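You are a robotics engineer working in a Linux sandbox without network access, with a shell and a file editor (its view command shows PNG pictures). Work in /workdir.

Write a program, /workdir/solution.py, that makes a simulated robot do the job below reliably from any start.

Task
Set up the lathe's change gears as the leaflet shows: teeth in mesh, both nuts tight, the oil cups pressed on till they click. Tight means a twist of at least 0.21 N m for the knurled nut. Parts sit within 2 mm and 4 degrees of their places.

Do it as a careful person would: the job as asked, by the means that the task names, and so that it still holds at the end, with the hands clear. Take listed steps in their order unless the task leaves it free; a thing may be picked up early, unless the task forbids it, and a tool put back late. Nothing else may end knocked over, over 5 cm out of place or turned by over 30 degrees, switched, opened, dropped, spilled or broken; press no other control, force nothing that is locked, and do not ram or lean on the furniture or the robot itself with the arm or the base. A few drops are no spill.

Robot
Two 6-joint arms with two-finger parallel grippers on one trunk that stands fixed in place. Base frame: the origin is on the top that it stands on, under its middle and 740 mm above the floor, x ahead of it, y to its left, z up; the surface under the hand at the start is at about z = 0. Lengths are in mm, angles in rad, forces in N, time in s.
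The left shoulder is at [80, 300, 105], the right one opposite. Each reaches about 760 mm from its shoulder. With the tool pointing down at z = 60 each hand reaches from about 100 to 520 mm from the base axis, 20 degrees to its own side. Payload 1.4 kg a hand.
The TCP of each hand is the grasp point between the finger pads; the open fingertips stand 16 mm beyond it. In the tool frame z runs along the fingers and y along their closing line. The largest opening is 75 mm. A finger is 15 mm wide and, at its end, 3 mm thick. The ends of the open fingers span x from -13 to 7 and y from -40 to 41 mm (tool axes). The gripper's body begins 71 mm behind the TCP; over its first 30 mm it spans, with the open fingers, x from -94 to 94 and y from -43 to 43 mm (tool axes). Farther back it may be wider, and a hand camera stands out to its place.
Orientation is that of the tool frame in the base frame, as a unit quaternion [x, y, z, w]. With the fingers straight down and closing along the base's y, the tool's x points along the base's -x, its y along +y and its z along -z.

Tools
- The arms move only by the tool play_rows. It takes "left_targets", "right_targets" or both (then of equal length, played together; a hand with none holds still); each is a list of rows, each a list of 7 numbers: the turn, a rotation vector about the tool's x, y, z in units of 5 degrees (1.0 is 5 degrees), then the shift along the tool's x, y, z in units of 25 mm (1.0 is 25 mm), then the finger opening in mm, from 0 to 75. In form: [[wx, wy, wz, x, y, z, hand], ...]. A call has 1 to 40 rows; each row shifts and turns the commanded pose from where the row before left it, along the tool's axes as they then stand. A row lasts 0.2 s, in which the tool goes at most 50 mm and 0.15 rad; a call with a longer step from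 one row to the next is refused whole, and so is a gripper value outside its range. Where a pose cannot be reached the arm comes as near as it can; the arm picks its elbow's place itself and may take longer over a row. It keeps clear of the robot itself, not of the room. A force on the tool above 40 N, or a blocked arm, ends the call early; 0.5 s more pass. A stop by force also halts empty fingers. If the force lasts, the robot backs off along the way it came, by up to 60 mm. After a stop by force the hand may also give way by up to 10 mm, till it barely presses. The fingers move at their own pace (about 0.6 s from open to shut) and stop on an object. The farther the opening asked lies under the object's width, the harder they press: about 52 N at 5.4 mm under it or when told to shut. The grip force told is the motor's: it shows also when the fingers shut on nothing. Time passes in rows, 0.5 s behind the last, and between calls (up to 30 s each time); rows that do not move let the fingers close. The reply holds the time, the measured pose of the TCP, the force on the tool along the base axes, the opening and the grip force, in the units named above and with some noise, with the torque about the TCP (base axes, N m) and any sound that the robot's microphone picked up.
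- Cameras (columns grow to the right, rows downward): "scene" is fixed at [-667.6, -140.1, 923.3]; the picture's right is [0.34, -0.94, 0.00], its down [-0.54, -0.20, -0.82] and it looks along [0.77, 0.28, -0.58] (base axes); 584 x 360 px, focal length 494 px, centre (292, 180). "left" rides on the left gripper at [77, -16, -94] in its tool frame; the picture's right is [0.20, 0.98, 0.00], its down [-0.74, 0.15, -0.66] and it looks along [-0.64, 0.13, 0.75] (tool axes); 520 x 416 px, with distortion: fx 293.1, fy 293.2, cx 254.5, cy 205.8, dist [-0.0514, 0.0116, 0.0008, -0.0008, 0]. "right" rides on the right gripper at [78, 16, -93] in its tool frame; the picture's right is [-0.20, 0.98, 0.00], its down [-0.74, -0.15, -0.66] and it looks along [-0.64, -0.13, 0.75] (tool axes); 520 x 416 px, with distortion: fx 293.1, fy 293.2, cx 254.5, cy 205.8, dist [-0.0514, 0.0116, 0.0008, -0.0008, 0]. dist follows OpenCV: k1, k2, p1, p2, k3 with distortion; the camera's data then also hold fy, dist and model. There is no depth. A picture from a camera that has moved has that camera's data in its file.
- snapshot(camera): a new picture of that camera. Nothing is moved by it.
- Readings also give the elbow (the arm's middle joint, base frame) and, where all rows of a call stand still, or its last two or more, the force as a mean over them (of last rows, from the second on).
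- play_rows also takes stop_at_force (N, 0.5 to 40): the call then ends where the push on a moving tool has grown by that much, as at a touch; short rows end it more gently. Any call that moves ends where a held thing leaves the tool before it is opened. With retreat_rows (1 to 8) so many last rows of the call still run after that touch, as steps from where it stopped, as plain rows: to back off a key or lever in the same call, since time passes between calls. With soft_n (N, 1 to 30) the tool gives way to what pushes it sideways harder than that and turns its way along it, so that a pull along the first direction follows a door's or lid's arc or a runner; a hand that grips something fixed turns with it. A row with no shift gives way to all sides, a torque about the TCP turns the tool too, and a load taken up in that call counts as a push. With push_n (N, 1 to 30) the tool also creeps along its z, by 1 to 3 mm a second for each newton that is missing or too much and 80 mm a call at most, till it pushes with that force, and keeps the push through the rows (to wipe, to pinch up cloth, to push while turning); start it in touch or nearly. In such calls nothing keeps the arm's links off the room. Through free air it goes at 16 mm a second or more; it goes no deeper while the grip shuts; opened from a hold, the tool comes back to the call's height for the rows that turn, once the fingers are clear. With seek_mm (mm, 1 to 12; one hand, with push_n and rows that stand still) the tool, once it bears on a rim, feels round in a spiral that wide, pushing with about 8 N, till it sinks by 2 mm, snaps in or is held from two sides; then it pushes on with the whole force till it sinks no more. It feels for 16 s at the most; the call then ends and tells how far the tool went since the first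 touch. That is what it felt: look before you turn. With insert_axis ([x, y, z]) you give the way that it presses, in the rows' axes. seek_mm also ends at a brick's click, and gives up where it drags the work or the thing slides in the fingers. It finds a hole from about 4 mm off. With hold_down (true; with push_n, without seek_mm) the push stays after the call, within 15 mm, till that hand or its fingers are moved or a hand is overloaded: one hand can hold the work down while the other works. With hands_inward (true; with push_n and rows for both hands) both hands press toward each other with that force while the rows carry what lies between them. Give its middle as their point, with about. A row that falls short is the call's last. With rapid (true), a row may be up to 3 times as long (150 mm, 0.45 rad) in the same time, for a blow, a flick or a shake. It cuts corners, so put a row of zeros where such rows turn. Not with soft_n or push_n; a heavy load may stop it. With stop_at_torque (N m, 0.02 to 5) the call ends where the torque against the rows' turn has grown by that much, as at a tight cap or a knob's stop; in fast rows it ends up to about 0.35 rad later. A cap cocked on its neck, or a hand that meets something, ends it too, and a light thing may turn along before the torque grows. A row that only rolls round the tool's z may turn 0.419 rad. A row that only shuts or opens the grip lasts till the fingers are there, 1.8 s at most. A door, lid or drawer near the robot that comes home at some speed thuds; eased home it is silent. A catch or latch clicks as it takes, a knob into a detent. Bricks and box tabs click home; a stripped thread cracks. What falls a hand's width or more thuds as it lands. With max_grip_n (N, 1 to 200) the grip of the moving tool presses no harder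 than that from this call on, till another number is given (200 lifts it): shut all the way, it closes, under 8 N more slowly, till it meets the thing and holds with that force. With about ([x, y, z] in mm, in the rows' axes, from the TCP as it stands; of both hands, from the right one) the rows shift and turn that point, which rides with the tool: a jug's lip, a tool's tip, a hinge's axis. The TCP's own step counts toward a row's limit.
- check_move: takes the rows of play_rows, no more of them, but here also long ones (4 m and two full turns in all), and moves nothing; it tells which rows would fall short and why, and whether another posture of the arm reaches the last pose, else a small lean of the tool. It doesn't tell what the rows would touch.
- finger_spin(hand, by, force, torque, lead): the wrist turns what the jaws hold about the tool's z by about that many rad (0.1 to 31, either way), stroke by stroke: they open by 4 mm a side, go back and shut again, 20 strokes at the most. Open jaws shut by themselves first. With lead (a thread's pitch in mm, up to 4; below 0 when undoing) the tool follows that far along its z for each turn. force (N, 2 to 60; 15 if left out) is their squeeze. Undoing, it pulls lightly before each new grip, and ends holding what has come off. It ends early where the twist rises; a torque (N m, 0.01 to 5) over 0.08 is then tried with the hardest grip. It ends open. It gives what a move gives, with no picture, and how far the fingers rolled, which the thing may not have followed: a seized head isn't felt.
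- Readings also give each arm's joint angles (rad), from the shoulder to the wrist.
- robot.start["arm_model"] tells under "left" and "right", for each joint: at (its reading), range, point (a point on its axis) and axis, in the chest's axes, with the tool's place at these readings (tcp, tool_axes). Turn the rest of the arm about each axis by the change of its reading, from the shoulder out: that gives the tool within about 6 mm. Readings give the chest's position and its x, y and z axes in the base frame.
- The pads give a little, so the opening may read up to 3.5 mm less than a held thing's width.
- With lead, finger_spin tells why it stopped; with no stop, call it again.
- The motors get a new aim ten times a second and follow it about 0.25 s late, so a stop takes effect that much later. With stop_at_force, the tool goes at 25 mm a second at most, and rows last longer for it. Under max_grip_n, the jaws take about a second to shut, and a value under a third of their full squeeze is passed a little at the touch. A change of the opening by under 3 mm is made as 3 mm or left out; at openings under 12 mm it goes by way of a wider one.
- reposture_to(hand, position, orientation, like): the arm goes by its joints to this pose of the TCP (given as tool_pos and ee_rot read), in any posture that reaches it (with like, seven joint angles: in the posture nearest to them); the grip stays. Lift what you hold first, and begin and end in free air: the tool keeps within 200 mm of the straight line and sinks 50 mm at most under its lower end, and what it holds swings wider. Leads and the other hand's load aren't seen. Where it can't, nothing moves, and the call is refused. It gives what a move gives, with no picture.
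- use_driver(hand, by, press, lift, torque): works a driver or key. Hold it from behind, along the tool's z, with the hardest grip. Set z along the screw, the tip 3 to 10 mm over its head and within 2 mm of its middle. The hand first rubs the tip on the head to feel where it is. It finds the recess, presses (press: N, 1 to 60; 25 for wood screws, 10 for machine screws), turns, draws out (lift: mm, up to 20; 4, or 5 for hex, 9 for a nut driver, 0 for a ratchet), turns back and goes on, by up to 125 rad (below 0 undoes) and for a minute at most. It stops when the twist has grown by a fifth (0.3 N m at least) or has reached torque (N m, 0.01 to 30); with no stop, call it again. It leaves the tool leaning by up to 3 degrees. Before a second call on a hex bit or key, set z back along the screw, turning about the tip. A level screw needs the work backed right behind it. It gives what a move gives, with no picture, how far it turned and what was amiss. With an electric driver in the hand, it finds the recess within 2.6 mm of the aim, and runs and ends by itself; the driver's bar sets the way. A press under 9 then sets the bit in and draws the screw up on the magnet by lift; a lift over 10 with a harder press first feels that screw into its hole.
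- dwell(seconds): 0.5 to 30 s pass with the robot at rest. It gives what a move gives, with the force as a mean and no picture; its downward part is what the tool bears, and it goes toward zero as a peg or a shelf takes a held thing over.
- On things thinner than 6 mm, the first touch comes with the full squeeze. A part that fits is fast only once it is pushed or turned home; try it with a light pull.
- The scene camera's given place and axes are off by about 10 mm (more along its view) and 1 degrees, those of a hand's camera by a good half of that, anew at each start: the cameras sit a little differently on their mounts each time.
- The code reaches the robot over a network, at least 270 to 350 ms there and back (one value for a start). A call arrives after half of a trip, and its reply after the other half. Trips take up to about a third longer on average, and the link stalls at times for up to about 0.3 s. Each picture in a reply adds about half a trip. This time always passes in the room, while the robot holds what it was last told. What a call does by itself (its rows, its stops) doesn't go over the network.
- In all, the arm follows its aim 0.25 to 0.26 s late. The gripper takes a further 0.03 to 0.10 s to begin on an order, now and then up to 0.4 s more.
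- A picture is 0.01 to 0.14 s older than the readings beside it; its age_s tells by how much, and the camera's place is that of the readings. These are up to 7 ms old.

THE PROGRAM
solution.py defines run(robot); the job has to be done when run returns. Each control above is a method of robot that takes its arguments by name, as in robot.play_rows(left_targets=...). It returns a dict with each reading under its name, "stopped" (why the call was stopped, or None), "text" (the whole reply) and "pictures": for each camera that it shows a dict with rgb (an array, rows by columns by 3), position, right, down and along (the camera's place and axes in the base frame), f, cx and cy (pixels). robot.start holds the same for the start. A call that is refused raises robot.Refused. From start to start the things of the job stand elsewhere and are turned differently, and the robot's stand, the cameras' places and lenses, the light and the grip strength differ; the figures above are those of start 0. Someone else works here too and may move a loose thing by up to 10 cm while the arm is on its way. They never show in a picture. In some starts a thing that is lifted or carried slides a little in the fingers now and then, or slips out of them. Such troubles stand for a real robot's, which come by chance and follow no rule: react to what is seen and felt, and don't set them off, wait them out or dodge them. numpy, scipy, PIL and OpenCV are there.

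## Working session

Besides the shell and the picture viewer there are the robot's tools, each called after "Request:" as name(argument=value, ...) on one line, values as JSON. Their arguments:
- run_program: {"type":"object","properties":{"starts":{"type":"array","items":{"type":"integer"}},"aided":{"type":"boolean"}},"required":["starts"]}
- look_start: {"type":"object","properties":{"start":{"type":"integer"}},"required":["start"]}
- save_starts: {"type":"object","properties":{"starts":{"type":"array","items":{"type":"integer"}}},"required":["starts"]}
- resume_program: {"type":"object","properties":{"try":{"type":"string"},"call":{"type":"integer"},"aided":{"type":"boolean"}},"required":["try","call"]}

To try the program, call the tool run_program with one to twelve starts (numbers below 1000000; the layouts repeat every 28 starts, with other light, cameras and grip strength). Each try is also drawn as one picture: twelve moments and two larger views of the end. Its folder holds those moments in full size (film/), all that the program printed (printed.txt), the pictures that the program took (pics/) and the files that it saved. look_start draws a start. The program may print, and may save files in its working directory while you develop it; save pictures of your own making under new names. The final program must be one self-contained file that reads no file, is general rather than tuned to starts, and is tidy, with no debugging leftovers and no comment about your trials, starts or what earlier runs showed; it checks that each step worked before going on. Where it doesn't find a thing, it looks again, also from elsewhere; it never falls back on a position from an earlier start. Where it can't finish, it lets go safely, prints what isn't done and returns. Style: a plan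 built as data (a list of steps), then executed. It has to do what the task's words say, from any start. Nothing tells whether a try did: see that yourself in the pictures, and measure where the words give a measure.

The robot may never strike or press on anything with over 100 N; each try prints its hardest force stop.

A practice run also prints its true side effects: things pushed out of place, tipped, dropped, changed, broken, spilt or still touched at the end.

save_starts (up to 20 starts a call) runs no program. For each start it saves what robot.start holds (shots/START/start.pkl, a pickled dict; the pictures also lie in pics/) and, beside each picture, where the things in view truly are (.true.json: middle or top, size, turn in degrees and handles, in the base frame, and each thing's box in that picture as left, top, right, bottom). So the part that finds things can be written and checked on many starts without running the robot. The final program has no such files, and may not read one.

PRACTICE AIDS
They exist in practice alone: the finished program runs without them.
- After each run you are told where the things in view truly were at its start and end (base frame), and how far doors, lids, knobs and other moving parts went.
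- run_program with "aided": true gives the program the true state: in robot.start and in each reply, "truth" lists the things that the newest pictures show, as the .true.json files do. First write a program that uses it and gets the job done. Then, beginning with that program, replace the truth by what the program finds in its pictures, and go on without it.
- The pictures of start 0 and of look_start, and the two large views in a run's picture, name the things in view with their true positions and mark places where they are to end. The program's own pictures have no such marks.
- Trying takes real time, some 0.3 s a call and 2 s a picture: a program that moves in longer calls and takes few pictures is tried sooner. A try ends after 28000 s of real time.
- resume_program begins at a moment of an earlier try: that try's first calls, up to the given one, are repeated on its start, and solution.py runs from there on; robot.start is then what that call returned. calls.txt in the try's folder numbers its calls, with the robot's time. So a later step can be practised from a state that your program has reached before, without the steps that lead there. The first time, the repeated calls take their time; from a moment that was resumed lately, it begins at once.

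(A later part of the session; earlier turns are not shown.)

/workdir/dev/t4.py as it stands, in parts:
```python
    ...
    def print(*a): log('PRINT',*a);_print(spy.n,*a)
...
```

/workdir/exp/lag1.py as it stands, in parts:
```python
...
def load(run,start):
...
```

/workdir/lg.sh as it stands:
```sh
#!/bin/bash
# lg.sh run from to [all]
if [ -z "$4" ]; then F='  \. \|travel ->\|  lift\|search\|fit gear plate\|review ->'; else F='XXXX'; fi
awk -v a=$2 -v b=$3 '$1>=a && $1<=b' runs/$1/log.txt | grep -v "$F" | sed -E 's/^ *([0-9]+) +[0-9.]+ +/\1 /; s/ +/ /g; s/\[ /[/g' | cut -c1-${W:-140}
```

```bash
cd /workdir
W=170 ./lg.sh 046_start19 275 300 a
```

```text
275 . 14 l [391.1 166.8 96.3] h1.14 t-0.22 gap 23.7 F[1.5 -0.6 4.1] tz 0.01 
275 stir -> [3.] {'push': 3} h 79.7 xy [1. 0.] lean 0.2 yaw 3.14 push 3
276 . 4 l [391.7 168.5 94.1] h1.14 t-0.22 gap 23.7 F[-1.8 -0.3 18.5] tz -0.04 
276 descend -> [68.5 14.6 5. ] h 78.8 xy [-0.8 -0.6] lean 0.9 yaw 3.14 push 14.561238707738646
277 . 14 l [391.1 166.7 95.9] h1.14 t-0.22 gap 23.7 F[-1.5 1.3 4.4] tz -0.05 
277 stir -> [3.3] {'push': 3} h 79.2 xy [1. 0.1] lean 0.4 yaw 3.14 push 3
278 . 4 l [391.5 168.7 93.8] h1.14 t-0.22 gap 23.7 F[0.1 -0.6 22.3] tz 0.00 
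278 descend -> [68.7 16.3 5. ] h 78.8 xy [-0.8 -0.9] lean 0.8 yaw 3.14 push 16.317286041458985
279 . 14 l [391.3 166.7 95.6] h1.14 t-0.22 gap 23.7 F[-2. 1.5 4.2] tz 0.01 
279 stir -> [3.7] {'push': 3} h 79.0 xy [0.9 0.2] lean 0.2 yaw 3.14 push 3
280 . 3 l [391.1 168.7 92.5] h1.14 t-0.22 gap 23.7 F[-0.7 0.3 24.1] tz 0.02 
280 descend -> [69. 18. 5.] h 77.7 xy [-0.5 -1.3] lean 0.7 yaw 3.14 push 18.030747541479137
281 . 14 l [391.2 166.3 95.2] h1.14 t-0.21 gap 23.7 F[2.5 -0.2 5.8] tz 0.03 
281 stir -> [4.] {'push': 3} h 78.6 xy [1.3 0.4] lean 0.1 yaw 3.14 push 3
282 . 3 l [390.3 168.9 91.3] h1.14 t-0.22 gap 23.7 F[1.2 0.2 24.7] tz -0.07 
282 descend -> [69.1 19.5 5. ] h 76.7 xy [0. -2.] lean 0.4 yaw 3.14 push 19.512595421589868
283 . 14 l [391.2 166.4 94.9] h1.14 t-0.21 gap 23.7 F[1.6 0. 6.1] tz -0.09 
283 stir -> [1.3] {'push': 3} h 78.3 xy [1.2 0.4] lean 0.1 yaw 3.14 push 3
284 . 3 l [390.4 168.9 90.8] h1.14 t-0.22 gap 23.7 F[-1.4 -0.8 24.9] tz -0.04 
284 descend -> [69.2 20.8 5. ] h 76.3 xy [-0. -2.] lean 0.2 yaw 3.14 push 20.803164686805417
285 . 14 l [391.2 166.9 94.6] h1.14 t-0.21 gap 23.7 F[0.5 0.4 4.1] tz -0.06 
285 stir -> [1.7] {'push': 3} h 77.9 xy [0.9 0.1] lean 0.3 yaw 3.14 push 3
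286 . 3 l [390.3 168.9 90.4] h1.14 t-0.22 gap 23.7 F[0.2 -0.7 25.3] tz 0.04 
286 descend -> [69.3 22. 5. ] h 76.1 xy [-0. -2.1] lean 0.3 yaw 3.14 push 22.01459045077959
287 . 14 l [391.3 166.5 94. ] h1.14 t-0.22 gap 23.7 F[0.9 -0.5 5.4] tz -0.02 
287 stir -> [2.] {'push': 3} h 77.4 xy [1. 0.4] lean 0.3 yaw 3.14 push 3
288 . 3 l [390.4 169.2 89.3] h1.14 t-0.22 gap 23.7 F[0.1 -0.1 25.6] tz 0.01 
288 descend -> [69.1 23.2 5. ] h 75.1 xy [-0.3 -2.3] lean 0.3 yaw 3.14 push 23.174038324671464
289 . 14 l [391.5 166.8 93.8] h1.14 t-0.22 gap 23.7 F[0.8 0.3 7.6] tz 0.03 
289 stir -> [2.3] {'push': 3} h 77.2 xy [0.7 0.3] lean 0.3 yaw 3.14 push 3
290 . 3 l [391.6 168. 86.9] h1.14 t-0.22 gap 23.7 F[0.6 -0.3 4.6] tz -0.03 stopped in row 3 (left hand): the force on the tool passed its limit at 74 N (the readings are 
290 descend FAILS stopped in row 3 (left hand): the force on the tool passed its limit at 74 N (the readings are from after the stop); the commanded pose is now the measu
290 lower FAILS stopped in row 3 (left hand): the force on the tool passed its limit at 74 N (the readings are from after the stop); the commanded pose is now the measure
290 PRINT Trouble: stopped in row 3 (left hand): the force on the tool passed its limit at 74 N (the readings are from after the stop); the commanded pose is now the meas
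290 let_go 
291 . 1 {'then_open': 38} l [392.2 166.9 87.4] h1.14 t-0.22 gap 37.8 F[0.9 -0.3 0.9] tz -0.05 
291 lift 
292 . 5 l [389.3 167.7 116.9] h1.14 t-0.21 gap 37.8 F[-1.4 1.1 -2.2] tz -0.04 
292 lift 
293 . 3 l [386.9 168. 136.2] h1.14 t-0.21 gap 37.8 F[-4.4 3. -1.8] tz -0.05 
293 inspect 
294 look 48
294 fit gear plate q 0.69 n 196 [386.4 161.1 -0.2] lean 0.0
294 height_on_stud -> 70.5627541217366
294 inspect -> 70.5627541217366 seat 70.0 err [-0.9 -0.4 -0.2]
294 ===== washer A real 903 cpu 32
294 fetch 
294 approach 
294 search 
295 . 17 l [344.4 -8.2 53.8] h-0.01 t-0.19 gap 49.8 F[0. -0.3 1.9] tz 0.03 
295 travel -> True
296 look 49
296 fit gear plate q 0.82 n 17 [387. 162.8 0.1] lean 0.0
296 review -> wash(351,-15)1.5 wash(392,26)1.5
296 fit washer q 0.92 n 48 [350.5 -13.5 15.7] lean 0.1
296 measure_part -> True [350.4 -13.4 15. ] err [-0.6 0.6 -0. ]
296 approach -> left tilt 0.22 spare 24
296 take_hold 
297 . 4 l [349.8 -10.4 27.7] h-0.00 t-0.21 gap 49.8 F[-0.2 0.6 1.8] tz -0.02 
298 . 2 l [349.2 -11.6 29.4] h-0.00 t-0.22 gap 49.8 F[1. -1.9 -1.3] tz -0.07 
298 settle -> [-0. 0.6 -0.8]
299 . 0 {'then_open': 0, 'max_grip_n': 200} l [349.5 -11.5 29.6] h-0.01 t-0.22 gap 24.3 F[-0.2 -0.1 -0.6] tz 0.01 
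299 take_hold -> in_hand [1.2 0. 14.7] tilt 0.217 side -0.000
299 lift 
300 . 3 l [349.7 -10.3 52.9] h-0.00 t-0.21 gap 24.3 F[0.9 -0.8 -1.2] tz 0.00 
300 line_up 
```

```bash
cd /workdir; W=170 ./lg.sh 046_start12 268 322 a | grep -v "travel ->"
```

```text
268 . 14 l [448.4 131.1 159.8] h0.01 t-0.22 gap 0.0 F[-7.9 3.7 -3.7] tz 0.09 
269 look 51
269 fit gear plate q 0.78 n 18 [360.4 195.7 0.3] lean 0.2
269 review -> 
270 . 7 l [448. 118.9 160.2] h0.47 t-0.22 gap 0.0 F[-5. 3.4 -3.2] tz -0.06 
271 look 52
271 fit gear plate q 0.65 n 78 [360.4 195.8 -0.1] lean 0.1
271 review -> oil (504,344)1.5 oil (575,425)1.5
272 . 8 l [457.9 142.8 161.4] h-0.48 t-0.22 gap 0.0 F[-5.7 2.1 -3.7] tz 0.07 
273 look 53
273 fit gear plate q 0.00 n 0 [359.4 195.5 -0. ] lean 0.1
273 review -> wash(388,25)1.5 wash(347,-15)1.5 tie (478,118)0.2
274 . 24 l [-0.8 122.8 150.7] h-0.00 t-0.24 gap 0.0 F[1.9 -0.8 3.1] tz -0.01 
275 look 54
275 fit gear plate q 0.00 n 0 [359.4 195.5 -0. ] lean 0.1
275 review -> knur(141,-130)1.5
276 . 13 l [111.8 6.6 152.9] h-0.01 t-0.24 gap 0.0 F[-1.8 3.6 -2.8] tz 0.01 
277 look 55
277 fit gear plate q 0.00 n 0 [359.4 195.5 -0. ] lean 0.1
277 review -> wash(349,-13)1.5 knur(141,-130)1.5
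278 . 7 l [245.2 66.4 152.4] h-0.00 t-0.25 gap 0.0 F[1.5 -1.7 -0.6] tz -0.05 
279 look 56
279 fit gear plate q 0.68 n 96 [361.2 195.6 0.8] lean 0.3
279 review -> wash(386,26)1.5 tie (478,118)0.9 knur(141,-130)1.5
280 . 17 l [475.4 116.1 71.9] h1.17 t-0.22 gap 48.0 F[4. -2.2 2.2] tz -0.05 
281 look 57
281 fit gear plate q 0.70 n 117 [359.4 196.7 -0.1] lean 0.1
281 review -> tie (480,117)1.1
281 fit tie bar q 0.76 n 139 [476.1 113.2 14.8] lean 0.2
281 measure_part -> True [476.4 113.4 15. ] err [-2.6 -1.6 -0. ]
281 approach -> left tilt 0.22 spare 24
281 take_hold 
282 . 7 l [476.5 113.4 30.9] h1.19 t-0.21 gap 48.0 F[-2.8 2.4 0. ] tz -0.05 
283 . 2 l [476.4 113.5 31.8] h1.19 t-0.22 gap 48.0 F[7.7 -3.2 0.1] tz -0.04 
284 . 2 l [474.8 113.3 32.9] h1.19 t-0.22 gap 48.0 F[7.9 -3.7 0.5] tz -0.08 
284 settle -> [-0.3 1.1 -0.2]
285 . 0 {'then_open': 0, 'max_grip_n': 200} l [474.3 113.5 32.7] h1.19 t-0.22 gap 23.8 F[1.5 -0.2 0.4] tz 0.00 
285 take_hold -> in_hand [2.2 -0. 17.3] tilt 0.221 side -0.000
285 lift 
286 . 3 l [474.4 113.7 60. ] h1.19 t-0.22 gap 23.8 F[-1.2 0.5 -5.4] tz 0.00 
286 line_up 
287 . 10 l [363.3 201.2 131.4] h1.18 t-0.22 gap 23.8 F[4.9 -2.9 0.2] tz 0.07 
288 look 58
288 fit tie bar q 0.63 n 121 [363.7 201.4 114.2] lean 0.2
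288 fit tie bar q 0.71 n 118 [362.9 200. 115.1] lean 0.3
288 measure_held -> 2.0 in_hand [4.1 0.4 16.9] tilt 0.222 side 0.001 err [-2.3 1.4 0.2]
288 fit gear plate q 0.67 n 27 [359.4 195.8 -0.3] lean 0.2
288 fit gear plate q 0.81 n 26 [356.6 194.2 1.9] lean 0.8
288 fit gear plate q 0.09 n 252 [411.9 153.4 -0.1] lean 0.2
289 . 27 l [363.1 203.5 133. ] h-1.96 t-0.22 gap 23.8 F[-5.4 1.2 -5.1] tz 0.05 
290 look 59
290 fit tie bar q 0.67 n 121 [363.3 205.2 116.1] lean 0.6
290 fit tie bar q 0.67 n 121 [363.3 205.2 116.1] lean 0.6
290 measure_held -> 0.6 in_hand [4.3 0.2 16.3] tilt 0.226 side 0.003 err [-2.7 -0.8 0.1]
290 fit gear plate q 0.86 n 21 [360.7 195.2 0.3] lean 0.3
290 fit gear plate q 0.95 n 20 [363. 198.1 -1. ] lean 0.6
290 fit gear plate q 0.37 n 35 [432.2 276.2 0.1] lean 0.2
290 line_up FAILS the tie bar could not be lined up with the stud
290 PRINT Trouble: the tie bar could not be lined up with the stud.
290 lift 
291 . 2 l [361.2 205.3 139.6] h-1.97 t-0.22 gap 23.8 F[-4.2 1.9 -4.5] tz 0.01 
291 line_up 
292 . 25 l [364. 198.8 132.7] h1.17 t-0.22 gap 23.8 F[-4.7 0.6 -4.1] tz -0.06 
293 look 60
293 fit tie bar q 0.60 n 120 [364.4 198.7 115.9] lean 0.4
293 fit tie bar q 0.60 n 120 [364.4 198.7 115.9] lean 0.4
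293 measure_held -> 0.3 in_hand [4.5 0.1 16.2] tilt 0.227 side 0.003 err [-1.6 0.7 -0.1]
293 fit gear plate q 0.89 n 27 [359.1 196.1 -0.3] lean 0.1
294 . 3 l [364.8 200.2 126.3] h1.17 t-0.23 gap 23.8 F[4.6 -3. -0.7] tz -0.05 
295 . 2 l [365. 202.6 126.4] h1.17 t-0.22 gap 23.8 F[-2.5 0. -5.5] tz -0.02 
295 settle -> [-0.2 0.4 -0.6]
295 line_up -> None h 109.6 xy [-0.1 -0.5] lean 0.2 yaw 3.14 push 0.0
295 lower 
296 . 4 l [364.8 201.8 118.4] h1.17 t-0.23 gap 23.8 F[4.2 -0.9 0.1] tz -0.01 
296 descend -> [102.6 0. 2.5] h 101.7 xy [0.6 -0.1] lean 0.1 yaw 3.14 push 0.0
297 . 5 l [365.1 202.4 106.4] h1.17 t-0.22 gap 23.8 F[1.3 -2.2 5.8] tz 0.01 
297 descend -> [85.7 0. 5. ] h 89.7 xy [-0.1 -0.2] lean 0.1 yaw -3.14 push 0.0
298 . 5 l [363.8 200.9 99.3] h1.18 t-0.22 gap 23.8 F[1.7 -1.6 9.4] tz 0.10 
298 descend -> [74. 0.7 5. ] h 82.7 xy [1.9 -0.2] lean 0.3 yaw 3.14 push 0.6813526003009935
299 . 5 l [364. 202.2 96.4] h1.18 t-0.22 gap 23.8 F[0.4 -1.3 12.3] tz 0.08 
299 descend -> [67.4 2.2 5. ] h 80.0 xy [0.8 -0.9] lean 0.4 yaw -3.13 push 2.1646461666053365
300 . 4 l [363.8 202. 96. ] h1.18 t-0.23 gap 23.8 F[-1. -1. 12.3] tz 0.12 
300 descend -> [67. 4.3 5. ] h 79.8 xy [1. -0.9] lean 0.5 yaw -3.14 push 4.301430035607812
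301 . 14 l [363.3 200.7 96.8] h1.19 t-0.22 gap 23.8 F[-0.1 -1. 4.6] tz -0.08 
301 stir -> [1.3] {'push': 3} h 80.5 xy [2.4 -0.5] lean 0.4 yaw -3.13 push 3
302 . 4 l [363.5 202.2 95.6] h1.18 t-0.22 gap 23.8 F[0.1 -2. 16.3] tz 0.10 
302 descend -> [67. 6.5 5. ] h 79.7 xy [1.1 -1.2] lean 0.6 yaw -3.14 push 6.477032416907854
303 . 14 l [363.5 201.3 96.4] h1.19 t-0.22 gap 23.8 F[-2.1 0.3 4.1] tz -0.06 
303 stir -> [1.7] {'push': 3} h 80.1 xy [1.8 -0.7] lean 0.4 yaw -3.13 push 3
304 . 4 l [363.4 201.6 95.2] h1.18 t-0.23 gap 23.8 F[-2. -0.2 15.9] tz 0.14 
304 descend -> [67. 8.6 5. ] h 79.5 xy [1.6 -0.9] lean 0.5 yaw -3.14 push 8.627599752058686
305 . 14 l [363.3 201.2 96.6] h1.19 t-0.22 gap 23.8 F[-1.8 0. 2.9] tz 0.09 
305 stir -> [2.] {'push': 3} h 80.2 xy [2.1 -0.9] lean 0.4 yaw -3.13 push 3
306 . 4 l [363.4 202.1 94.9] h1.18 t-0.22 gap 23.8 F[-1.2 -2. 18.1] tz 0.13 
306 descend -> [67.8 10.8 5. ] h 79.4 xy [1.3 -1.3] lean 0.4 yaw -3.14 push 10.755702149726966
307 . 14 l [363.1 200.6 96.4] h1.18 t-0.22 gap 23.8 F[1.3 -0.6 5.2] tz 0.08 
307 stir -> [2.3] {'push': 3} h 80.0 xy [2.6 -0.7] lean 0.5 yaw -3.14 push 3
308 . 4 l [363.2 202.3 94.6] h1.18 t-0.22 gap 23.8 F[-1.5 -2.2 19.5] tz 0.11 
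308 descend -> [68.3 12.7 5. ] h 79.4 xy [1.3 -1.5] lean 0.5 yaw -3.14 push 12.737113103697435
309 . 14 l [363.5 201.3 96. ] h1.18 t-0.22 gap 23.8 F[0.8 -1.4 5. ] tz 0.08 
309 stir -> [2.7] {'push': 3} h 79.6 xy [1.9 -0.8] lean 0.5 yaw -3.14 push 3
310 . 4 l [363.2 202. 94.1] h1.18 t-0.22 gap 23.8 F[-2.3 0.5 20.5] tz 0.11 
310 descend -> [68.5 14.6 5. ] h 79.1 xy [1.5 -1.4] lean 0.5 yaw -3.14 push 14.624424576914445
311 . 14 l [363.4 201.2 96. ] h1.18 t-0.22 gap 23.8 F[0.9 -0.5 5.4] tz 0.07 
311 stir -> [3.] {'push': 3} h 79.6 xy [2. -0.8] lean 0.5 yaw -3.14 push 3
312 . 4 l [362.9 202.2 93.6] h1.18 t-0.22 gap 23.8 F[-1.2 -1.4 23.2] tz 0.08 
312 descend -> [69.1 16.4 5. ] h 78.8 xy [1.5 -1.7] lean 0.5 yaw -3.14 push 16.42596850407465
313 . 14 l [363.3 200.7 95.6] h1.18 t-0.22 gap 23.8 F[-1.9 1.6 2.9] tz 0.09 
313 stir -> [3.3] {'push': 3} h 79.2 xy [2.5 -0.5] lean 0.5 yaw -3.14 push 3
314 . 3 l [363.7 201.6 87. ] h1.19 t-0.22 gap 23.8 F[0.4 0.7 2.8] tz 0.04 stopped in row 3 (left hand): the force on the tool passed its limit at 48 N (the readings are f
314 descend FAILS stopped in row 3 (left hand): the force on the tool passed its limit at 48 N (the readings are from after the stop); the commanded pose is now the measu
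314 lower FAILS stopped in row 3 (left hand): the force on the tool passed its limit at 48 N (the readings are from after the stop); the commanded pose is now the measure
314 PRINT Trouble: stopped in row 3 (left hand): the force on the tool passed its limit at 48 N (the readings are from after the stop); the commanded pose is now the meas
314 let_go 
315 . 1 {'then_open': 38} l [364.2 201.5 87.6] h1.19 t-0.22 gap 37.8 F[0.2 0.3 -0.1] tz 0.01 
315 lift 
316 . 5 l [362.5 201.4 117.1] h1.19 t-0.21 gap 37.8 F[0.8 -0.1 -2.6] tz 0.03 
316 lift 
317 . 3 l [360.9 201.6 137.6] h1.19 t-0.21 gap 37.8 F[-4.4 1.8 -2.6] tz 0.01 
317 inspect 
318 look 61
318 fit gear plate q 0.70 n 189 [359.1 194.7 -1. ] lean 0.4
318 height_on_stud -> 70.62847884483564
318 inspect -> 70.62847884483564 seat 70.0 err [-2.4 0.6 -0. ]
318 ===== washer A real 855 cpu 42
318 fetch 
318 approach 
318 search 
319 . 17 l [381.2 31.2 58.9] h0.00 t-0.21 gap 49.9 F[0.2 -0.2 1.2] tz 0.09 
320 look 62
320 fit gear plate q 0.89 n 9 [360. 195.6 0.2] lean 0.2
320 review -> wash(386,26)1.5 wash(345,-14)1.5
320 fit washer q 0.92 n 48 [384.4 26.5 15.3] lean 0.1
320 measure_part -> True [384.4 26.6 15. ] err [-6.6 0.6 -0. ]
320 approach -> left tilt 0.22 spare 24
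320 take_hold 
321 . 5 l [383.2 28.9 29.3] h0.00 t-0.21 gap 49.9 F[0.2 -0.2 2.7] tz 0.01 
322 . 2 l [382.4 29.5 27.8] h0.00 t-0.21 gap 49.9 F[6.2 -4.3 1.1] tz -0.01 
```

```bash
cd /workdir; for r in 045_start1 046_start1 046_start11 046_start14 046_start15 046_start18 046_start19 044_start3; do echo == $r; awk '/===== tie bar/{f=1} /===== washer A/{f=0} f' runs/$r/log.txt | grep "descend ->\|stir ->\|aim_anew\|line_up ->\|take_hold ->\|measure_held" | sed -E 's/^ *([0-9]+) +[0-9.]+ +/\1 /; s/ +/ /g; s/\[ /[/g; s/push ([0-9]+\.[0-9])[0-9]+/push \1/; s/descend -> //' | cut -c1-110 | head -14; done
```

```text
== 045_start1
262 take_hold -> in_hand [2.3 -0. 18.1] tilt 0.221 side -0.000
265 measure_held -> 2.4 in_hand [0.1 -0. 17.5] tilt 0.217 side -0.000 err [-1.2 -1.9 0.7]
267 line_up -> None h 110.9 xy [-1.1 -0.2] lean 0.3 yaw 3.14 push 0.0
268 [103.9 0. 2.5] h 102.8 xy [-0.2 0.1] lean 0.1 yaw 3.14 push 0.0
269 [95.8 0. 2.5] h 94.3 xy [-0.5 -0.2] lean 0.1 yaw 3.14 push 0.0
270 [78.3 0. 5. ] h 89.9 xy [-0. 0.6] lean 1.0 yaw 3.14 push 0.0
271 [74.5 2. 5. ] h 89.7 xy [-0.6 0.2] lean 1.3 yaw 3.14 push 1.9
272 stir -> [1.3] {'push': 3} h 90.4 xy [-0. 0.3] lean 0.3 yaw 3.14 push 3
273 [76. 4.6 5. ] h 89.6 xy [-1.2 0.1] lean 1.1 yaw -3.14 push 4.5
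274 stir -> [1.7] {'push': 3} h 90.3 xy [-0.4 0.4] lean 0.3 yaw 3.14 push 3
275 [76.6 6.9 5. ] h 89.9 xy [-0.9 0.3] lean 1.4 yaw 3.14 push 6.8
276 stir -> [2.] {'push': 3} h 90.2 xy [-0.4 0.5] lean 0.3 yaw 3.14 push 3
277 [77.3 9.1 5. ] h 90.1 xy [-0.8 0.4] lean 1.2 yaw 3.14 push 9.1
278 stir -> [2.3] {'push': 3} h 90.2 xy [-0.1 0.4] lean 0.3 yaw 3.14 push 3
== 046_start1
276 take_hold -> in_hand [2.7 0. 19.8] tilt 0.221 side -0.000
279 measure_held -> 1.7 in_hand [1.2 0. 19. ] tilt 0.217 side -0.003 err [-0.3 -0.7 0.4]
282 line_up -> None h 109.7 xy [-0.4 -0.9] lean 0.2 yaw -3.14 push 0.0
283 [102.7 0. 2.5] h 101.4 xy [-0.7 0.3] lean 0.2 yaw -3.14 push 0.0
284 [85.4 0. 5. ] h 90.2 xy [-0.8 1.7] lean 0.7 yaw -3.14 push 0.0
285 [74.4 0.8 5. ] h 89.4 xy [-1.5 1.3] lean 1.6 yaw -3.14 push 0.8
286 stir -> [1.3] {'push': 3} h 81.9 xy [0.6 -0.5] lean 0.9 yaw -3.14 push 3
287 [67. 3.4 5. ] h 70.4 xy [-0.5 -0.1] lean 0.4 yaw -3.14 push 3.3
288 [66.4 9.4] h 69.8 xy [0.3 0.1] lean 0.3 yaw -3.14 push 9.3
== 046_start11
273 take_hold -> in_hand [2.5 0. 18.7] tilt 0.221 side -0.000
276 measure_held -> 1.2 in_hand [1.3 -0. 18.9] tilt 0.230 side -0.000 err [-2.5 -1.2 0.5]
277 line_up -> None h 108.7 xy [0.2 0.2] lean 0.2 yaw 3.14 push 0.0
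278 [101.7 0. 2.5] h 100.5 xy [-0. 0.] lean 0.2 yaw 3.14 push 0.0
279 [84.5 0. 5. ] h 90.1 xy [-0. 0.8] lean 0.6 yaw 3.14 push 0.0
280 [74.4 1. 5. ] h 77.6 xy [-0.7 -0.3] lean 0.3 yaw 3.14 push 0.9
281 [67. 1.5 5. ] h 77.4 xy [0. 0.1] lean 0.6 yaw 3.14 push 1.4
282 stir -> [1.3] {'push': 3} h 77.7 xy [0.2 -0.3] lean 0.3 yaw 3.14 push 3
283 [67. 3.3 5. ] h 77.2 xy [-0.7 -0.2] lean 0.6 yaw 3.14 push 3.2
284 stir -> [1.7] {'push': 3} h 77.3 xy [0.6 -0. ] lean 0.2 yaw 3.14 push 3
285 [67. 5. 5.] h 77.4 xy [-0.5 -0.2] lean 0.5 yaw 3.14 push 4.9
286 stir -> [2.] {'push': 3} h 77.3 xy [0.5 -0.3] lean 0.4 yaw 3.14 push 3
287 [67. 6.8 5. ] h 77.2 xy [-0.7 -0.2] lean 0.8 yaw 3.14 push 6.7
288 stir -> [2.3] {'push': 3} h 77.1 xy [0.4 -0.2] lean 0.2 yaw 3.14 push 3
== 046_start14
268 take_hold -> in_hand [2.4 0. 18.5] tilt 0.221 side -0.000
271 measure_held -> 0.5 in_hand [2.4 -0.1 18.9] tilt 0.224 side -0.000 err [-1.1 -0.4 1.6]
274 line_up -> None h 111.4 xy [-0.4 0.6] lean 0.4 yaw -3.14 push 0.0
275 [104.4 0. 2.5] h 103.8 xy [1.2 -0. ] lean 0.1 yaw 3.14 push 0.0
276 [96.8 0. 2.5] h 97.2 xy [-0.2 0.2] lean 0.1 yaw -3.14 push 0.0
277 [81.2 0.1 5. ] h 82.7 xy [0.9 0.5] lean 0.2 yaw 3.14 push 0.0
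278 [67. 0.3 5. ] h 70.2 xy [0.5 -0. ] lean 0.2 yaw -3.14 push 0.3
279 [66.2 6.3] h 70.3 xy [0.7 -0.3] lean 0.2 yaw -3.14 push 6.3
== 046_start15
279 take_hold -> in_hand [2.3 0. 18. ] tilt 0.220 side 0.000
282 measure_held -> 1.2 in_hand [1.2 -0.1 17.6] tilt 0.210 side 0.000 err [-0.9 -1.3 -0.8]
286 line_up -> None h 108.5 xy [1. -0.5] lean 0.3 yaw 3.14 push 0.0
287 [101.5 0. 2.5] h 100.9 xy [-0.3 0.1] lean 0.4 yaw 3.14 push 0.0
288 [84.9 0. 5. ] h 85.0 xy [1. -0.2] lean 0.2 yaw 3.14 push 0.0
289 [69. 0. 5.] h 70.0 xy [0.3 -0.3] lean 0.1 yaw 3.14 push 0.0
290 [66. 6.] h 70.6 xy [0.5 -0.5] lean 0.2 yaw 3.14 push 6.0
== 046_start18
293 take_hold -> in_hand [2.5 0. 18.6] tilt 0.220 side -0.000
314 take_hold -> in_hand [2.4 0. 18.5] tilt 0.221 side -0.000
317 measure_held -> 1.0 in_hand [3.1 -0.1 19.4] tilt 0.228 side 0.000 err [-1.4 -0.9 1. ]
319 line_up -> None h 109.8 xy [0.4 -0.1] lean 0.1 yaw -3.14 push 0.0
320 [102.8 0. 2.5] h 103.0 xy [0.2 1.2] lean 0.4 yaw -3.14 push 0.0
321 [96. 0. 2.5] h 96.3 xy [0. 0.9] lean 0.3 yaw -3.14 push 0.0
322 [80.3 0.1 5. ] h 89.8 xy [0.3 2.3] lean 0.7 yaw 3.14 push 0.0
323 [74.4 1.7 5. ] h 89.4 xy [-0.7 1.4] lean 1.4 yaw -3.14 push 1.6
324 stir -> [1.3] {'push': 3} h 90.3 xy [0.9 1.3] lean 0.3 yaw 3.14 push 3
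325 [75.8 4.3 5. ] h 89.5 xy [-0.6 0.6] lean 0.8 yaw 3.14 push 4.2
326 stir -> [1.7] {'push': 3} h 90.0 xy [0. 1.3] lean 0.0 yaw 3.14 push 3
327 [76.2 6.6 5. ] h 89.9 xy [-1.1 0.5] lean 1.0 yaw -3.14 push 6.5
328 stir -> [2.] {'push': 3} h 90.2 xy [-0. 1.] lean 0.1 yaw 3.14 push 3
329 [77.2 8.9 5. ] h 90.3 xy [-1.1 0.4] lean 1.4 yaw -3.14 push 8.9
== 046_start19
255 take_hold -> in_hand [2. -0. 16.5] tilt 0.219 side -0.000
258 measure_held -> 1.4 in_hand [3.3 0. 16.9] tilt 0.217 side -0.001 err [-1. -0.3 -0.2]
260 line_up -> None h 110.5 xy [0.1 0.5] lean 0.3 yaw 3.14 push 0.0
261 [103.5 0. 2.5] h 101.7 xy [0.3 0.1] lean 0.2 yaw 3.14 push 0.0
262 [85.7 0. 5. ] h 89.7 xy [0.2 0.9] lean 0.2 yaw 3.14 push 0.0
263 [74. 0.7 5. ] h 81.1 xy [-0. -0.1] lean 0.4 yaw 3.14 push 0.6
264 [67. 1.9 5. ] h 80.2 xy [-0. -0.1] lean 0.9 yaw 3.14 push 1.8
265 stir -> [1.3] {'push': 3} h 80.8 xy [1.1 0.1] lean 0.2 yaw 3.14 push 3
266 [67. 4.1 5. ] h 80.1 xy [-0.3 -0.2] lean 1.3 yaw 3.14 push 4.1
267 stir -> [1.7] {'push': 3} h 80.7 xy [1. 0.1] lean 0.1 yaw 3.14 push 3
268 [67. 6.4 5. ] h 79.8 xy [-0.2 -0. ] lean 0.9 yaw 3.14 push 6.3
269 stir -> [2.] {'push': 3} h 80.5 xy [0.7 -0.1] lean 0.2 yaw 3.14 push 3
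270 [67.4 8.6 5. ] h 79.7 xy [-0.2 -0.2] lean 0.5 yaw 3.14 push 8.5
271 stir -> [2.3] {'push': 3} h 80.2 xy [0.9 0. ] lean 0.1 yaw 3.14 push 3
== 044_start3
317 take_hold -> in_hand [2.5 0. 18.8] tilt 0.223 side -0.000
320 measure_held -> True in_hand [5.3 0. 18.1] tilt 0.222 side 0.001 err [-0. 1.3 -0.2]
321 line_up -> None h 107.9 xy [0.3 -0.6] lean 0.6 yaw 3.14 push 0.0
322 [99.9 0. ] h 99.2 xy [-0.5 -0.3] lean 0.2 yaw 3.14 push 0.0
323 [83.2 0. ] h 82.0 xy [1. 0.] lean 0.2 yaw 3.14 push 0.0
324 [67. 0.] h 69.7 xy [-0.3 -0.2] lean 0.1 yaw -3.14 push 0.0
325 [65.7 6. ] h 69.9 xy [0.1 -0.3] lean 0.1 yaw 3.14 push 6.0
```

```bash
cd /workdir; cat > exp/tr.py <<'E'
import pickle,sys
run,name,a,b=sys.argv[1],sys.argv[2],int(sys.argv[3]),int(sys.argv[4]);st=int(sys.argv[5]) if len(sys.argv)>5 else 1
C=pickle.load(open(f'/workdir/runs/{run}/calls.pkl','rb'))
for n in range(a,b+1,st):
    T=[{k:v for k,v in t.items() if k not in('name','size','box')} for t in C[n-1][2].get('truth') or [] if name in t['name']]
    print(n,C[n-1][0][:4],T)
E
python exp/tr.py 046_start19 "tie bar" 260 291 3; python exp/tr.py 046_start11 "tie bar" 278 300 2;  awk '/===== tie bar/{f=1} /===== washer A/{f=0} f' runs/046_start11/log.txt | grep "descend ->\|stir ->" | tail -12 | cut -c1-130
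```

```text
260 play [{'centre': [393.0, 167.0, 114.0], 'yaw': -137.0, 'tilt': 0, 'foot_top_z': [110.0, 118.0]}]
263 play [{'centre': [393.0, 167.0, 85.0], 'yaw': -137.0, 'tilt': 7, 'foot_top_z': [71.0, 98.0]}]
266 play [{'centre': [393.0, 167.0, 84.0], 'yaw': -137.0, 'tilt': 7, 'foot_top_z': [71.0, 98.0]}]
269 play [{'centre': [393.0, 167.0, 84.0], 'yaw': -137.0, 'tilt': 6, 'foot_top_z': [72.0, 97.0]}]
272 play [{'centre': [393.0, 167.0, 84.0], 'yaw': -137.0, 'tilt': 6, 'foot_top_z': [71.0, 97.0]}]
275 play [{'centre': [393.0, 167.0, 84.0], 'yaw': -137.0, 'tilt': 6, 'foot_top_z': [71.0, 96.0]}]
278 play [{'centre': [393.0, 167.0, 83.0], 'yaw': -137.0, 'tilt': 6, 'foot_top_z': [71.0, 95.0]}]
281 play [{'centre': [393.0, 167.0, 83.0], 'yaw': -137.0, 'tilt': 5, 'foot_top_z': [71.0, 94.0]}]
284 play [{'centre': [393.0, 168.0, 82.0], 'yaw': -137.0, 'tilt': 5, 'foot_top_z': [71.0, 94.0]}]
287 play [{'centre': [393.0, 168.0, 82.0], 'yaw': -137.0, 'tilt': 5, 'foot_top_z': [71.0, 93.0]}]
290 play [{'centre': [393.0, 168.0, 74.0], 'yaw': -137.0, 'tilt': 1, 'foot_top_z': [70.0, 79.0]}]
278 play [{'centre': [292.0, 199.0, 104.0], 'yaw': -135.0, 'tilt': 0, 'foot_top_z': [100.0, 108.0]}]
280 play [{'centre': [292.0, 200.0, 81.0], 'yaw': -135.0, 'tilt': 5, 'foot_top_z': [71.0, 92.0]}]
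282 play [{'centre': [292.0, 200.0, 81.0], 'yaw': -135.0, 'tilt': 5, 'foot_top_z': [71.0, 92.0]}]
284 play [{'centre': [292.0, 200.0, 81.0], 'yaw': -135.0, 'tilt': 5, 'foot_top_z': [71.0, 92.0]}]
286 play [{'centre': [292.0, 200.0, 81.0], 'yaw': -135.0, 'tilt': 5, 'foot_top_z': [70.0, 91.0]}]
288 play [{'centre': [292.0, 200.0, 81.0], 'yaw': -135.0, 'tilt': 5, 'foot_top_z': [70.0, 91.0]}]
290 play [{'centre': [292.0, 200.0, 74.0], 'yaw': -135.0, 'tilt': 0, 'foot_top_z': [70.0, 78.0]}]
292 play [{'centre': [292.0, 200.0, 74.0], 'yaw': -135.0, 'tilt': 0, 'foot_top_z': [70.0, 78.0]}]
294 snap [{'centre': [292.0, 200.0, 74.0], 'yaw': -135.0, 'tilt': 0, 'foot_top_z': [70.0, 78.0]}]
296 snap [{'centre': [292.0, 200.0, 74.0], 'yaw': -135.0, 'tilt': 0, 'foot_top_z': [70.0, 78.0]}]
298 play [{'centre': [292.0, 200.0, 74.0], 'yaw': -135.0, 'tilt': 0, 'foot_top_z': [70.0, 78.0]}]
300 play [{'centre': [292.0, 200.0, 74.0], 'yaw': -135.0, 'tilt': 0, 'foot_top_z': [70.0, 78.0]}]
 279  499.1    descend -> [84.5  0.   5. ]  h 90.1 xy [-0.   0.8] lean 0.6 yaw 3.14 push 0.0
 280  500.9    descend -> [74.4  1.   5. ]  h 77.6 xy [-0.7 -0.3] lean 0.3 yaw 3.14 push 0.9506129482112476
 281  502.6    descend -> [67.   1.5  5. ]  h 77.4 xy [0.  0.1] lean 0.6 yaw 3.14 push 1.4985412610978885
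 282  506.2    stir -> [1.3] {'push': 3} h 77.7 xy [ 0.2 -0.3] lean 0.3 yaw 3.14 push 3
 283  507.9    descend -> [67.   3.3  5. ]  h 77.2 xy [-0.7 -0.2] lean 0.6 yaw 3.14 push 3.260929626005902
 284  511.5    stir -> [1.7] {'push': 3} h 77.3 xy [ 0.6 -0. ] lean 0.2 yaw 3.14 push 3
 285  513.0    descend -> [67.  5.  5.]  h 77.4 xy [-0.5 -0.2] lean 0.5 yaw 3.14 push 4.991409843676287
 286  516.6    stir -> [2.] {'push': 3} h 77.3 xy [ 0.5 -0.3] lean 0.4 yaw 3.14 push 3
 287  518.3    descend -> [67.   6.8  5. ]  h 77.2 xy [-0.7 -0.2] lean 0.8 yaw 3.14 push 6.755224099467885
 288  521.9    stir -> [2.3] {'push': 3} h 77.1 xy [ 0.4 -0.2] lean 0.2 yaw 3.14 push 3
 289  523.4    descend -> [67.   8.5  5. ]  h 70.1 xy [-0.7 -1.1] lean 0.3 yaw -3.14 push 8.493889222430944
 290  524.6  descend -> [66.1 14.5]  h 70.6 xy [-0.5 -1.2] lean 0.2 yaw -3.14 push 14.493889222430944
```

```bash
cd /workdir; grep "=====" runs/046_start15/log.txt | tail -7 | cut -c1-70; awk '/===== oil cup B/{f=1} f' runs/046_start15/log.txt | grep -v "travel ->\|  lift\|search\|fit gear plate\|review ->" | sed -E 's/^ *([0-9]+) +[0-9.]+ +/\1 /; s/ +/ /g; s/\[ /[/g; s/push ([0-9]+\.[0-9])[0-9]+/push \1/' | cut -c1-140 | sed -n 1,90p
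```

```text
 273    0.0  ===== tie bar B real 587 cpu 33
 294    0.0  ===== washer A real 625 cpu 35
 313    0.0  ===== washer C real 665 cpu 37
 331    0.0  ===== knurled nut A real 703 cpu 39
 417    0.0  ===== knurled nut C real 1533 cpu 45
 534    0.0  ===== oil cup A real 2558 cpu 56
 557    0.0  ===== oil cup B real 2640 cpu 57
557 ===== oil cup B real 2640 cpu 57
557 fetch 
557 approach 
558 . 14 l [205.9 133.3 60.5] h-0.01 t-0.22 gap 37.7 F[-0.5 0.5 1.9] tz 0.03 
559 look 72
559 fit oil cup q 0.73 n 51 [209.5 128.2 -0. ] lean 0.0
559 measure_part -> True [209.5 128.2 -0. ] err [-309.5 63.2 -0.2]
559 approach -> left tilt 0.22 spare 24
559 take_hold 
560 . 6 l [210.7 130.3 26.5] h-0.00 t-0.23 gap 37.7 F[0.8 0.9 3. ] tz 0.00 
561 . 2 l [208.6 130.9 23.6] h0.00 t-0.22 gap 37.7 F[0.3 1. 2.1] tz -0.01 
562 . 2 l [208.3 130.8 22.5] h0.00 t-0.22 gap 37.7 F[-2.3 3. -1. ] tz 0.00 
563 . 2 l [208.7 129.9 24.5] h0.00 t-0.22 gap 37.7 F[-1. 1.3 -1.5] tz 0.01 
563 settle -> [0.3 0.5 0.4]
564 . 0 {'then_open': 0, 'max_grip_n': 200} l [208.4 129.7 24.6] h0.00 t-0.22 gap 13.7 F[-1.8 1.7 0.4] tz 0.03 
564 take_hold -> in_hand [3.5 0. 24.5] tilt 0.218 side -0.004
565 . 3 l [208.7 130.4 50.3] h0.00 t-0.22 gap 13.7 F[0.1 -0.2 -2.9] tz 0.00 
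565 line_up 
566 . 13 l [376.8 178.8 139.2] h0.00 t-0.20 gap 13.7 F[-4.3 1.8 -2.8] tz -0.02 
567 look 73
567 fit oil cup q 0.78 n 27 [378.9 178.1 115.1] lean 1.0
567 fit oil cup q 0.81 n 26 [378.5 178.2 115.6] lean 1.0
567 measure_held -> 0.9 in_hand [2.7 -0.1 24. ] tilt 0.221 side -0.004 err [-140. 113. 115.]
568 . 5 l [379.4 175.4 119. ] h0.00 t-0.22 gap 13.7 F[6.1 -1.1 2.8] tz 0.01 
569 . 2 l [378.5 177.1 119.1] h0.00 t-0.22 gap 13.7 F[4.4 -1.6 0.9] tz 0.01 
569 settle -> [0.3 0. -0.5]
569 line_up -> None h 95.5 xy [-0.3 0.1] lean 0.1 yaw 2.94 push 0.0
569 lower 
570 . 4 l [378.5 176.9 113.6] h0.00 t-0.22 gap 13.7 F[2.2 -1.1 2.6] tz 0.03 
570 descend -> [88.5 0. 2.5] h 90.0 xy [-0.2 0.3] lean 0.0 yaw 2.94 push 0.0
571 . 4 l [378.5 176.7 107.7] h-0.00 t-0.22 gap 13.7 F[1.7 -0.5 2.2] tz 0.04 
571 descend -> [83. 0.3 2.5] h 84.1 xy [-0.1 0.4] lean 0.1 yaw 2.94 push 0.2
571 lower -> None h 84.1 xy [-0.1 0.4] lean 0.1 yaw 2.94 push 0.2
572 . 2 l [378.3 176.7 107.3] h-0.00 t-0.22 gap 13.7 F[0.5 0.5 9.1] tz -0.03 
572 descend -> [83.1 8. ] h 84.7 xy [0. 0.3] lean 0.1 yaw 2.94 push 8
573 . 2 l [378.6 177.2 107.3] h0.00 t-0.22 gap 13.7 F[-0.1 -1. 9.3] tz -0.01 
573 descend -> [83.7 12. ] h 85.1 xy [-0.4 0.1] lean 0.1 yaw 2.94 push 12
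574 . 2 l [378.5 177.2 107.4] h-0.00 t-0.22 gap 13.7 F[-3.4 -0.5 12.3] tz 0.05 
574 descend -> [84.1 16. ] h 85.7 xy [-0.3 -0. ] lean 0.2 yaw 2.94 push 16
575 . 2 l [378.2 177.1 107.2] h-0.00 t-0.22 gap 13.7 F[0.6 0.2 13.6] tz 0.03 
575 descend -> [84.7 20. ] h 85.9 xy [-0.1 -0.1] lean 0.1 yaw 2.94 push 20
576 . 2 l [378. 176.6 107.1] h0.00 t-0.22 gap 13.7 F[0.5 0.4 14.3] tz 0.03 
576 descend -> [84.9 24. ] h 86.4 xy [0.4 0.1] lean 0.2 yaw 2.94 push 24
576 let_go 
577 . 1 {'then_open': 28} l [378.6 176.4 105.5] h0.00 t-0.22 gap 27.8 F[-1.5 0. -0.7] tz -0.01 
578 . 5 l [379.1 176.2 140.1] h0.00 t-0.21 gap 27.8 F[-3.5 1.7 -2.1] tz -0.04 
579 . 0 {'then_open': 0} l [379.2 176.1 140.2] h0.00 t-0.21 gap 0.0 F[-1.8 0.7 -1.3] tz -0.02 
580 . 4 l [381.9 175.5 124.1] h-0.00 t-0.22 gap 0.0 F[4.6 -0.8 0.8] tz 0.02 
580 settle -> [1. -0.3 0.3]
581 . 4 l [379.8 176.2 119.1] h0.00 t-0.22 gap 0.0 F[2. -0.1 5.5] tz -0.03 
582 . 3 l [378.5 176.7 118.1] h0.00 t-0.21 gap 0.0 F[0. -0.1 16.8] tz 0.02 
583 . 3 l [378.4 177.2 116.2] h-0.00 t-0.20 gap 0.0 F[-0.1 0.1 24. ] tz -0.01 
584 . 3 l [376.6 177.9 114. ] h-0.00 t-0.21 gap 0.0 F[1. 0.9 26. ] tz 0.00 
584 let_go 
585 . 1 {'then_open': 28} l [377.1 177.8 118.3] h-0.00 t-0.23 gap 28.1 F[0.7 -0.5 0.4] tz -0.02 
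586 . 5 l [375.6 178.2 154.1] h-0.00 t-0.22 gap 28.1 F[-3.8 1.8 -2. ] tz -0.05 
587 . 2 l [375.4 178.4 156.1] h-0.00 t-0.23 gap 28.1 F[-0.7 0.9 -1. ] tz -0.03 
587 inspect 
588 look 74
588 height_on_stud -> 84.39774767782013
589 . 7 l [371.2 172.3 155. ] h0.71 t-0.23 gap 28.1 F[0.6 1.5 -0.3] tz -0.04 
590 look 75
590 height_on_stud -> 84.59303262534625
590 inspect -> 84.59303262534625 seat 83.0 err [-138.4 110.9 82.4]
590 take_again 
591 . 9 l [374.7 176.1 142.8] h0.01 t-0.22 gap 31.1 F[0.5 -0.4 2.3] tz 0.08 
591 take_hold 
592 . 6 l [379. 174.8 108.2] h0.00 t-0.22 gap 31.1 F[0.5 -1.4 2.2] tz 0.04 
593 . 2 l [379.1 174.9 108.2] h0.00 t-0.22 gap 31.1 F[-0.9 -0.8 0. ] tz 0.04 
594 . 2 l [379.3 175.4 108.3] h0.00 t-0.22 gap 31.1 F[0.2 -0.7 1.1] tz -0.01 
594 settle -> [0.3 -1.1 -0. ]
595 . 0 {'then_open': 0, 'max_grip_n': 200} l [379.6 176.2 108.3] h0.00 t-0.22 gap 13.7 F[-0.6 -0.6 0.8] tz 0.03 
595 take_hold -> in_hand [4.3 -0. 23.7] tilt 0.224 side 0.002
595 take_again -> None h 84.6 xy [0.1 0. ] lean 0.0 yaw -0.00 push 0.0
595 lower 
595 lower -> None h 84.6 xy [0.1 0. ] lean 0.0 yaw -0.00 push 0.0
596 . 2 l [379.2 175.9 107.8] h0.00 t-0.22 gap 13.7 F[3.2 -0.6 11. ] tz -0.02 
596 descend -> [83.6 8. ] h 85.1 xy [0.6 0. ] lean 0.0 yaw -0.00 push 8
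597 . 2 l [379.4 176.3 108. ] h0.00 t-0.22 gap 13.7 F[-1.5 0. 10.1] tz -0.03 
597 descend -> [84.1 12. ] h 85.8 xy [0.1 -0.2] lean 0.0 yaw -0.00 push 12
598 . 2 l [379.1 175.7 107.7] h0.00 t-0.22 gap 13.7 F[-2.1 1.4 10.4] tz -0.03 
598 descend -> [84.8 16. ] h 86.0 xy [0.7 -0. ] lean 0.2 yaw -0.00 push 16
599 . 2 l [379.3 176.2 107.6] h0.00 t-0.22 gap 13.7 F[-3.5 1.1 13.1] tz 0.01 
599 descend -> [85. 20.] h 86.3 xy [0.3 -0.2] lean 0.2 yaw -0.00 push 20
600 . 2 l [378.8 176. 107.4] h0.00 t-0.22 gap 13.7 F[0.5 0.1 17. ] tz 0.02 
600 descend -> [85.3 24. ] h 86.6 xy [0.9 -0.4] lean 0.2 yaw -0.00 push 24
600 let_go 
601 . 1 {'then_open': 28} l [379.7 176.2 107.9] h0.00 t-0.22 gap 27.8 F[-1.6 0.2 -0.3] tz 0.00 
602 . 5 l [379.6 176.3 142.9] h0.00 t-0.21 gap 27.8 F[-5.5 1.4 -3.6] tz 0.00 
603 . 0 {'then_open': 0} l [379.5 176.1 142.8] h0.00 t-0.21 gap 0.0 F[-1.8 1.2 -0.5] tz 0.02 
```

```bash
cd /workdir; for r in 1 11 12 14 15 19; do echo == $r; grep -B1 "heard: snap" runs/046_start$r/log.txt | grep -v "^--" | sed -E 's/^ *([0-9]+) +[0-9.]+ +/\1 /; s/ +/ /g; s/\[ /[/g; s/push ([0-9]+\.[0-9])[0-9]+/push \1/' | cut -c1-110; done; grep -h "heard" runs/046_start*/log.txt | sed 's/.*heard/heard/' | sort | uniq -c; for r in 1 11 12 14 15 18 19; do grep "===== knu\|===== oil\| end " runs/046_start$r/log.txt | awk '{printf "%s(%s) ", $1,$(NF-2)}'; echo; done
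```

```text
== 1
472 descend -> [98.1 20. ] h 99.6 xy [1.1 -0.1] lean 0.2 yaw 2.21 push 20
473 . 2 l [419.7 195.1 118.2] h-0.00 t-0.21 gap 13.9 F[-4.5 0.8 16.4] tz 0.01 heard: snap
553 descend -> [82.6 20. ] h 84.2 xy [-0.6 -0.7] lean 0.3 yaw 0.00 push 20
554 . 2 l [374.3 150.3 104.9] h-0.00 t-0.21 gap 13.9 F[-3.3 2.6 19.6] tz 0.01 heard: snap
577 descend -> [98.3 16. ] h 99.7 xy [0.3 -1.3] lean 0.1 yaw 1.72 push 16
578 . 2 l [330.3 108.2 120.1] h-0.00 t-0.21 gap 13.7 F[-3.3 1.7 15.9] tz -0.03 heard: snap
== 11
478 descend -> [98.2 20. ] h 99.6 xy [-0.3 0.1] lean 0.1 yaw 2.94 push 20
479 . 2 l [333.1 243.7 119.8] h0.00 t-0.22 gap 13.7 F[-1.5 0.4 16.5] tz 0.01 heard: snap
500 descend -> [84.8 20. ] h 86.1 xy [0.2 -0.5] lean 0.2 yaw 1.92 push 20
501 . 2 l [287.6 200.3 105.7] h-0.00 t-0.21 gap 14.0 F[-2. -0.2 16.9] tz -0.01 heard: snap
624 descend -> [98.1 20. ] h 99.4 xy [-0.5 0. ] lean 0.1 yaw 0.00 push 20
625 . 2 l [244.2 154.9 121.1] h-0.01 t-0.21 gap 13.7 F[-1.8 1. 15.8] tz 0.02 heard: snap
== 12
564 descend -> [97.4 20. ] h 98.5 xy [-0.1 -0.3] lean 0.2 yaw -0.00 push 20
565 . 2 l [403.6 249.9 117.3] h-0.00 t-0.20 gap 13.7 F[-3. 1.6 20.2] tz -0.04 heard: snap
585 descend -> [81.9 16. ] h 82.9 xy [-0.3 0.1] lean 0.1 yaw 1.73 push 16
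586 . 2 l [361.7 201.6 104.8] h-0.00 t-0.35 gap 13.7 F[-2.7 1.6 13.9] tz -0.04 heard: snap
602 descend -> [97.5 12. ] h 98.5 xy [0.1 0.3] lean 0.3 yaw 1.67 push 12
603 . 2 l [322.6 153.6 121.3] h0.00 t-0.22 gap 13.7 F[-3. 2.3 12.2] tz -0.01 heard: snap
== 14
473 descend -> [96.1 20. ] h 97.5 xy [0.7 0.2] lean 0.3 yaw 1.93 push 20
474 . 2 l [438.8 231.4 116.3] h0.00 t-0.21 gap 13.8 F[-4.6 -0.8 19.8] tz 0.06 heard: snap
499 descend -> [84. 20.] h 85.0 xy [1.2 -1.7] lean 0.2 yaw 2.11 push 20
500 . 2 l [381.2 199.9 99.9] h0.00 t-0.44 gap 13.8 F[-6.6 2.1 20.2] tz 0.04 heard: snap
522 let_go 
523 . 1 {'then_open': 28} l [330.1 170.3 119.2] h-0.00 t-0.22 gap 27.6 F[0.2 -0.5 -1.2] tz 0.01 heard: snap
== 15
552 descend -> [98.7 20. ] h 100.4 xy [-0.3 -0.6] lean 0.1 yaw 1.94 push 20
553 . 2 l [428.5 216.3 121.6] h-0.00 t-0.22 gap 13.7 F[-3.2 1.9 15.9] tz -0.02 heard: snap
== 19
493 descend -> [94.2 20. ] h 95.8 xy [-0.3 -0.7] lean 0.4 yaw 0.00 push 20
494 . 2 l [436.4 212.6 115.7] h0.00 t-0.20 gap 13.5 F[-3.5 0. 20.8] tz -0.02 heard: snap
513 descend -> [83.9 20. ] h 85.3 xy [-1. -0.7] lean 0.3 yaw 2.02 push 20
514 . 2 l [390.6 169.4 105.7] h-0.00 t-0.21 gap 13.8 F[-3.7 1.6 20.2] tz 0.04 heard: snap
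533 descend -> [97.3 20. ] h 98.3 xy [-1.6 0.2] lean 0.5 yaw 1.66 push 20
534 . 2 l [343.8 126.6 116.2] h-0.00 t-0.45 gap 13.8 F[-5.2 3.2 18. ] tz 0.02 heard: snap
     16 heard: snap
      1 heard: thud
330(818) 389(1476) 447(2124) 477(2243) 558(2518) 584(2624) 
330(845) 395(1577) 458(2329) 483(2400) 505(2464) 631(2852) 
356(955) 418(1726) 502(2591) 569(2809) 590(2869) 609(2919) 
322(846) 385(1578) 456(2366) 478(2437) 504(2539) 532(2612) 
331(703) 417(1533) 534(2558) 557(2640) 745(3229) 
379(939) 445(1719) 850(2389) 
330(1012) 396(1767) 455(2444) 498(2598) 518(2669) 540(2745) 
```

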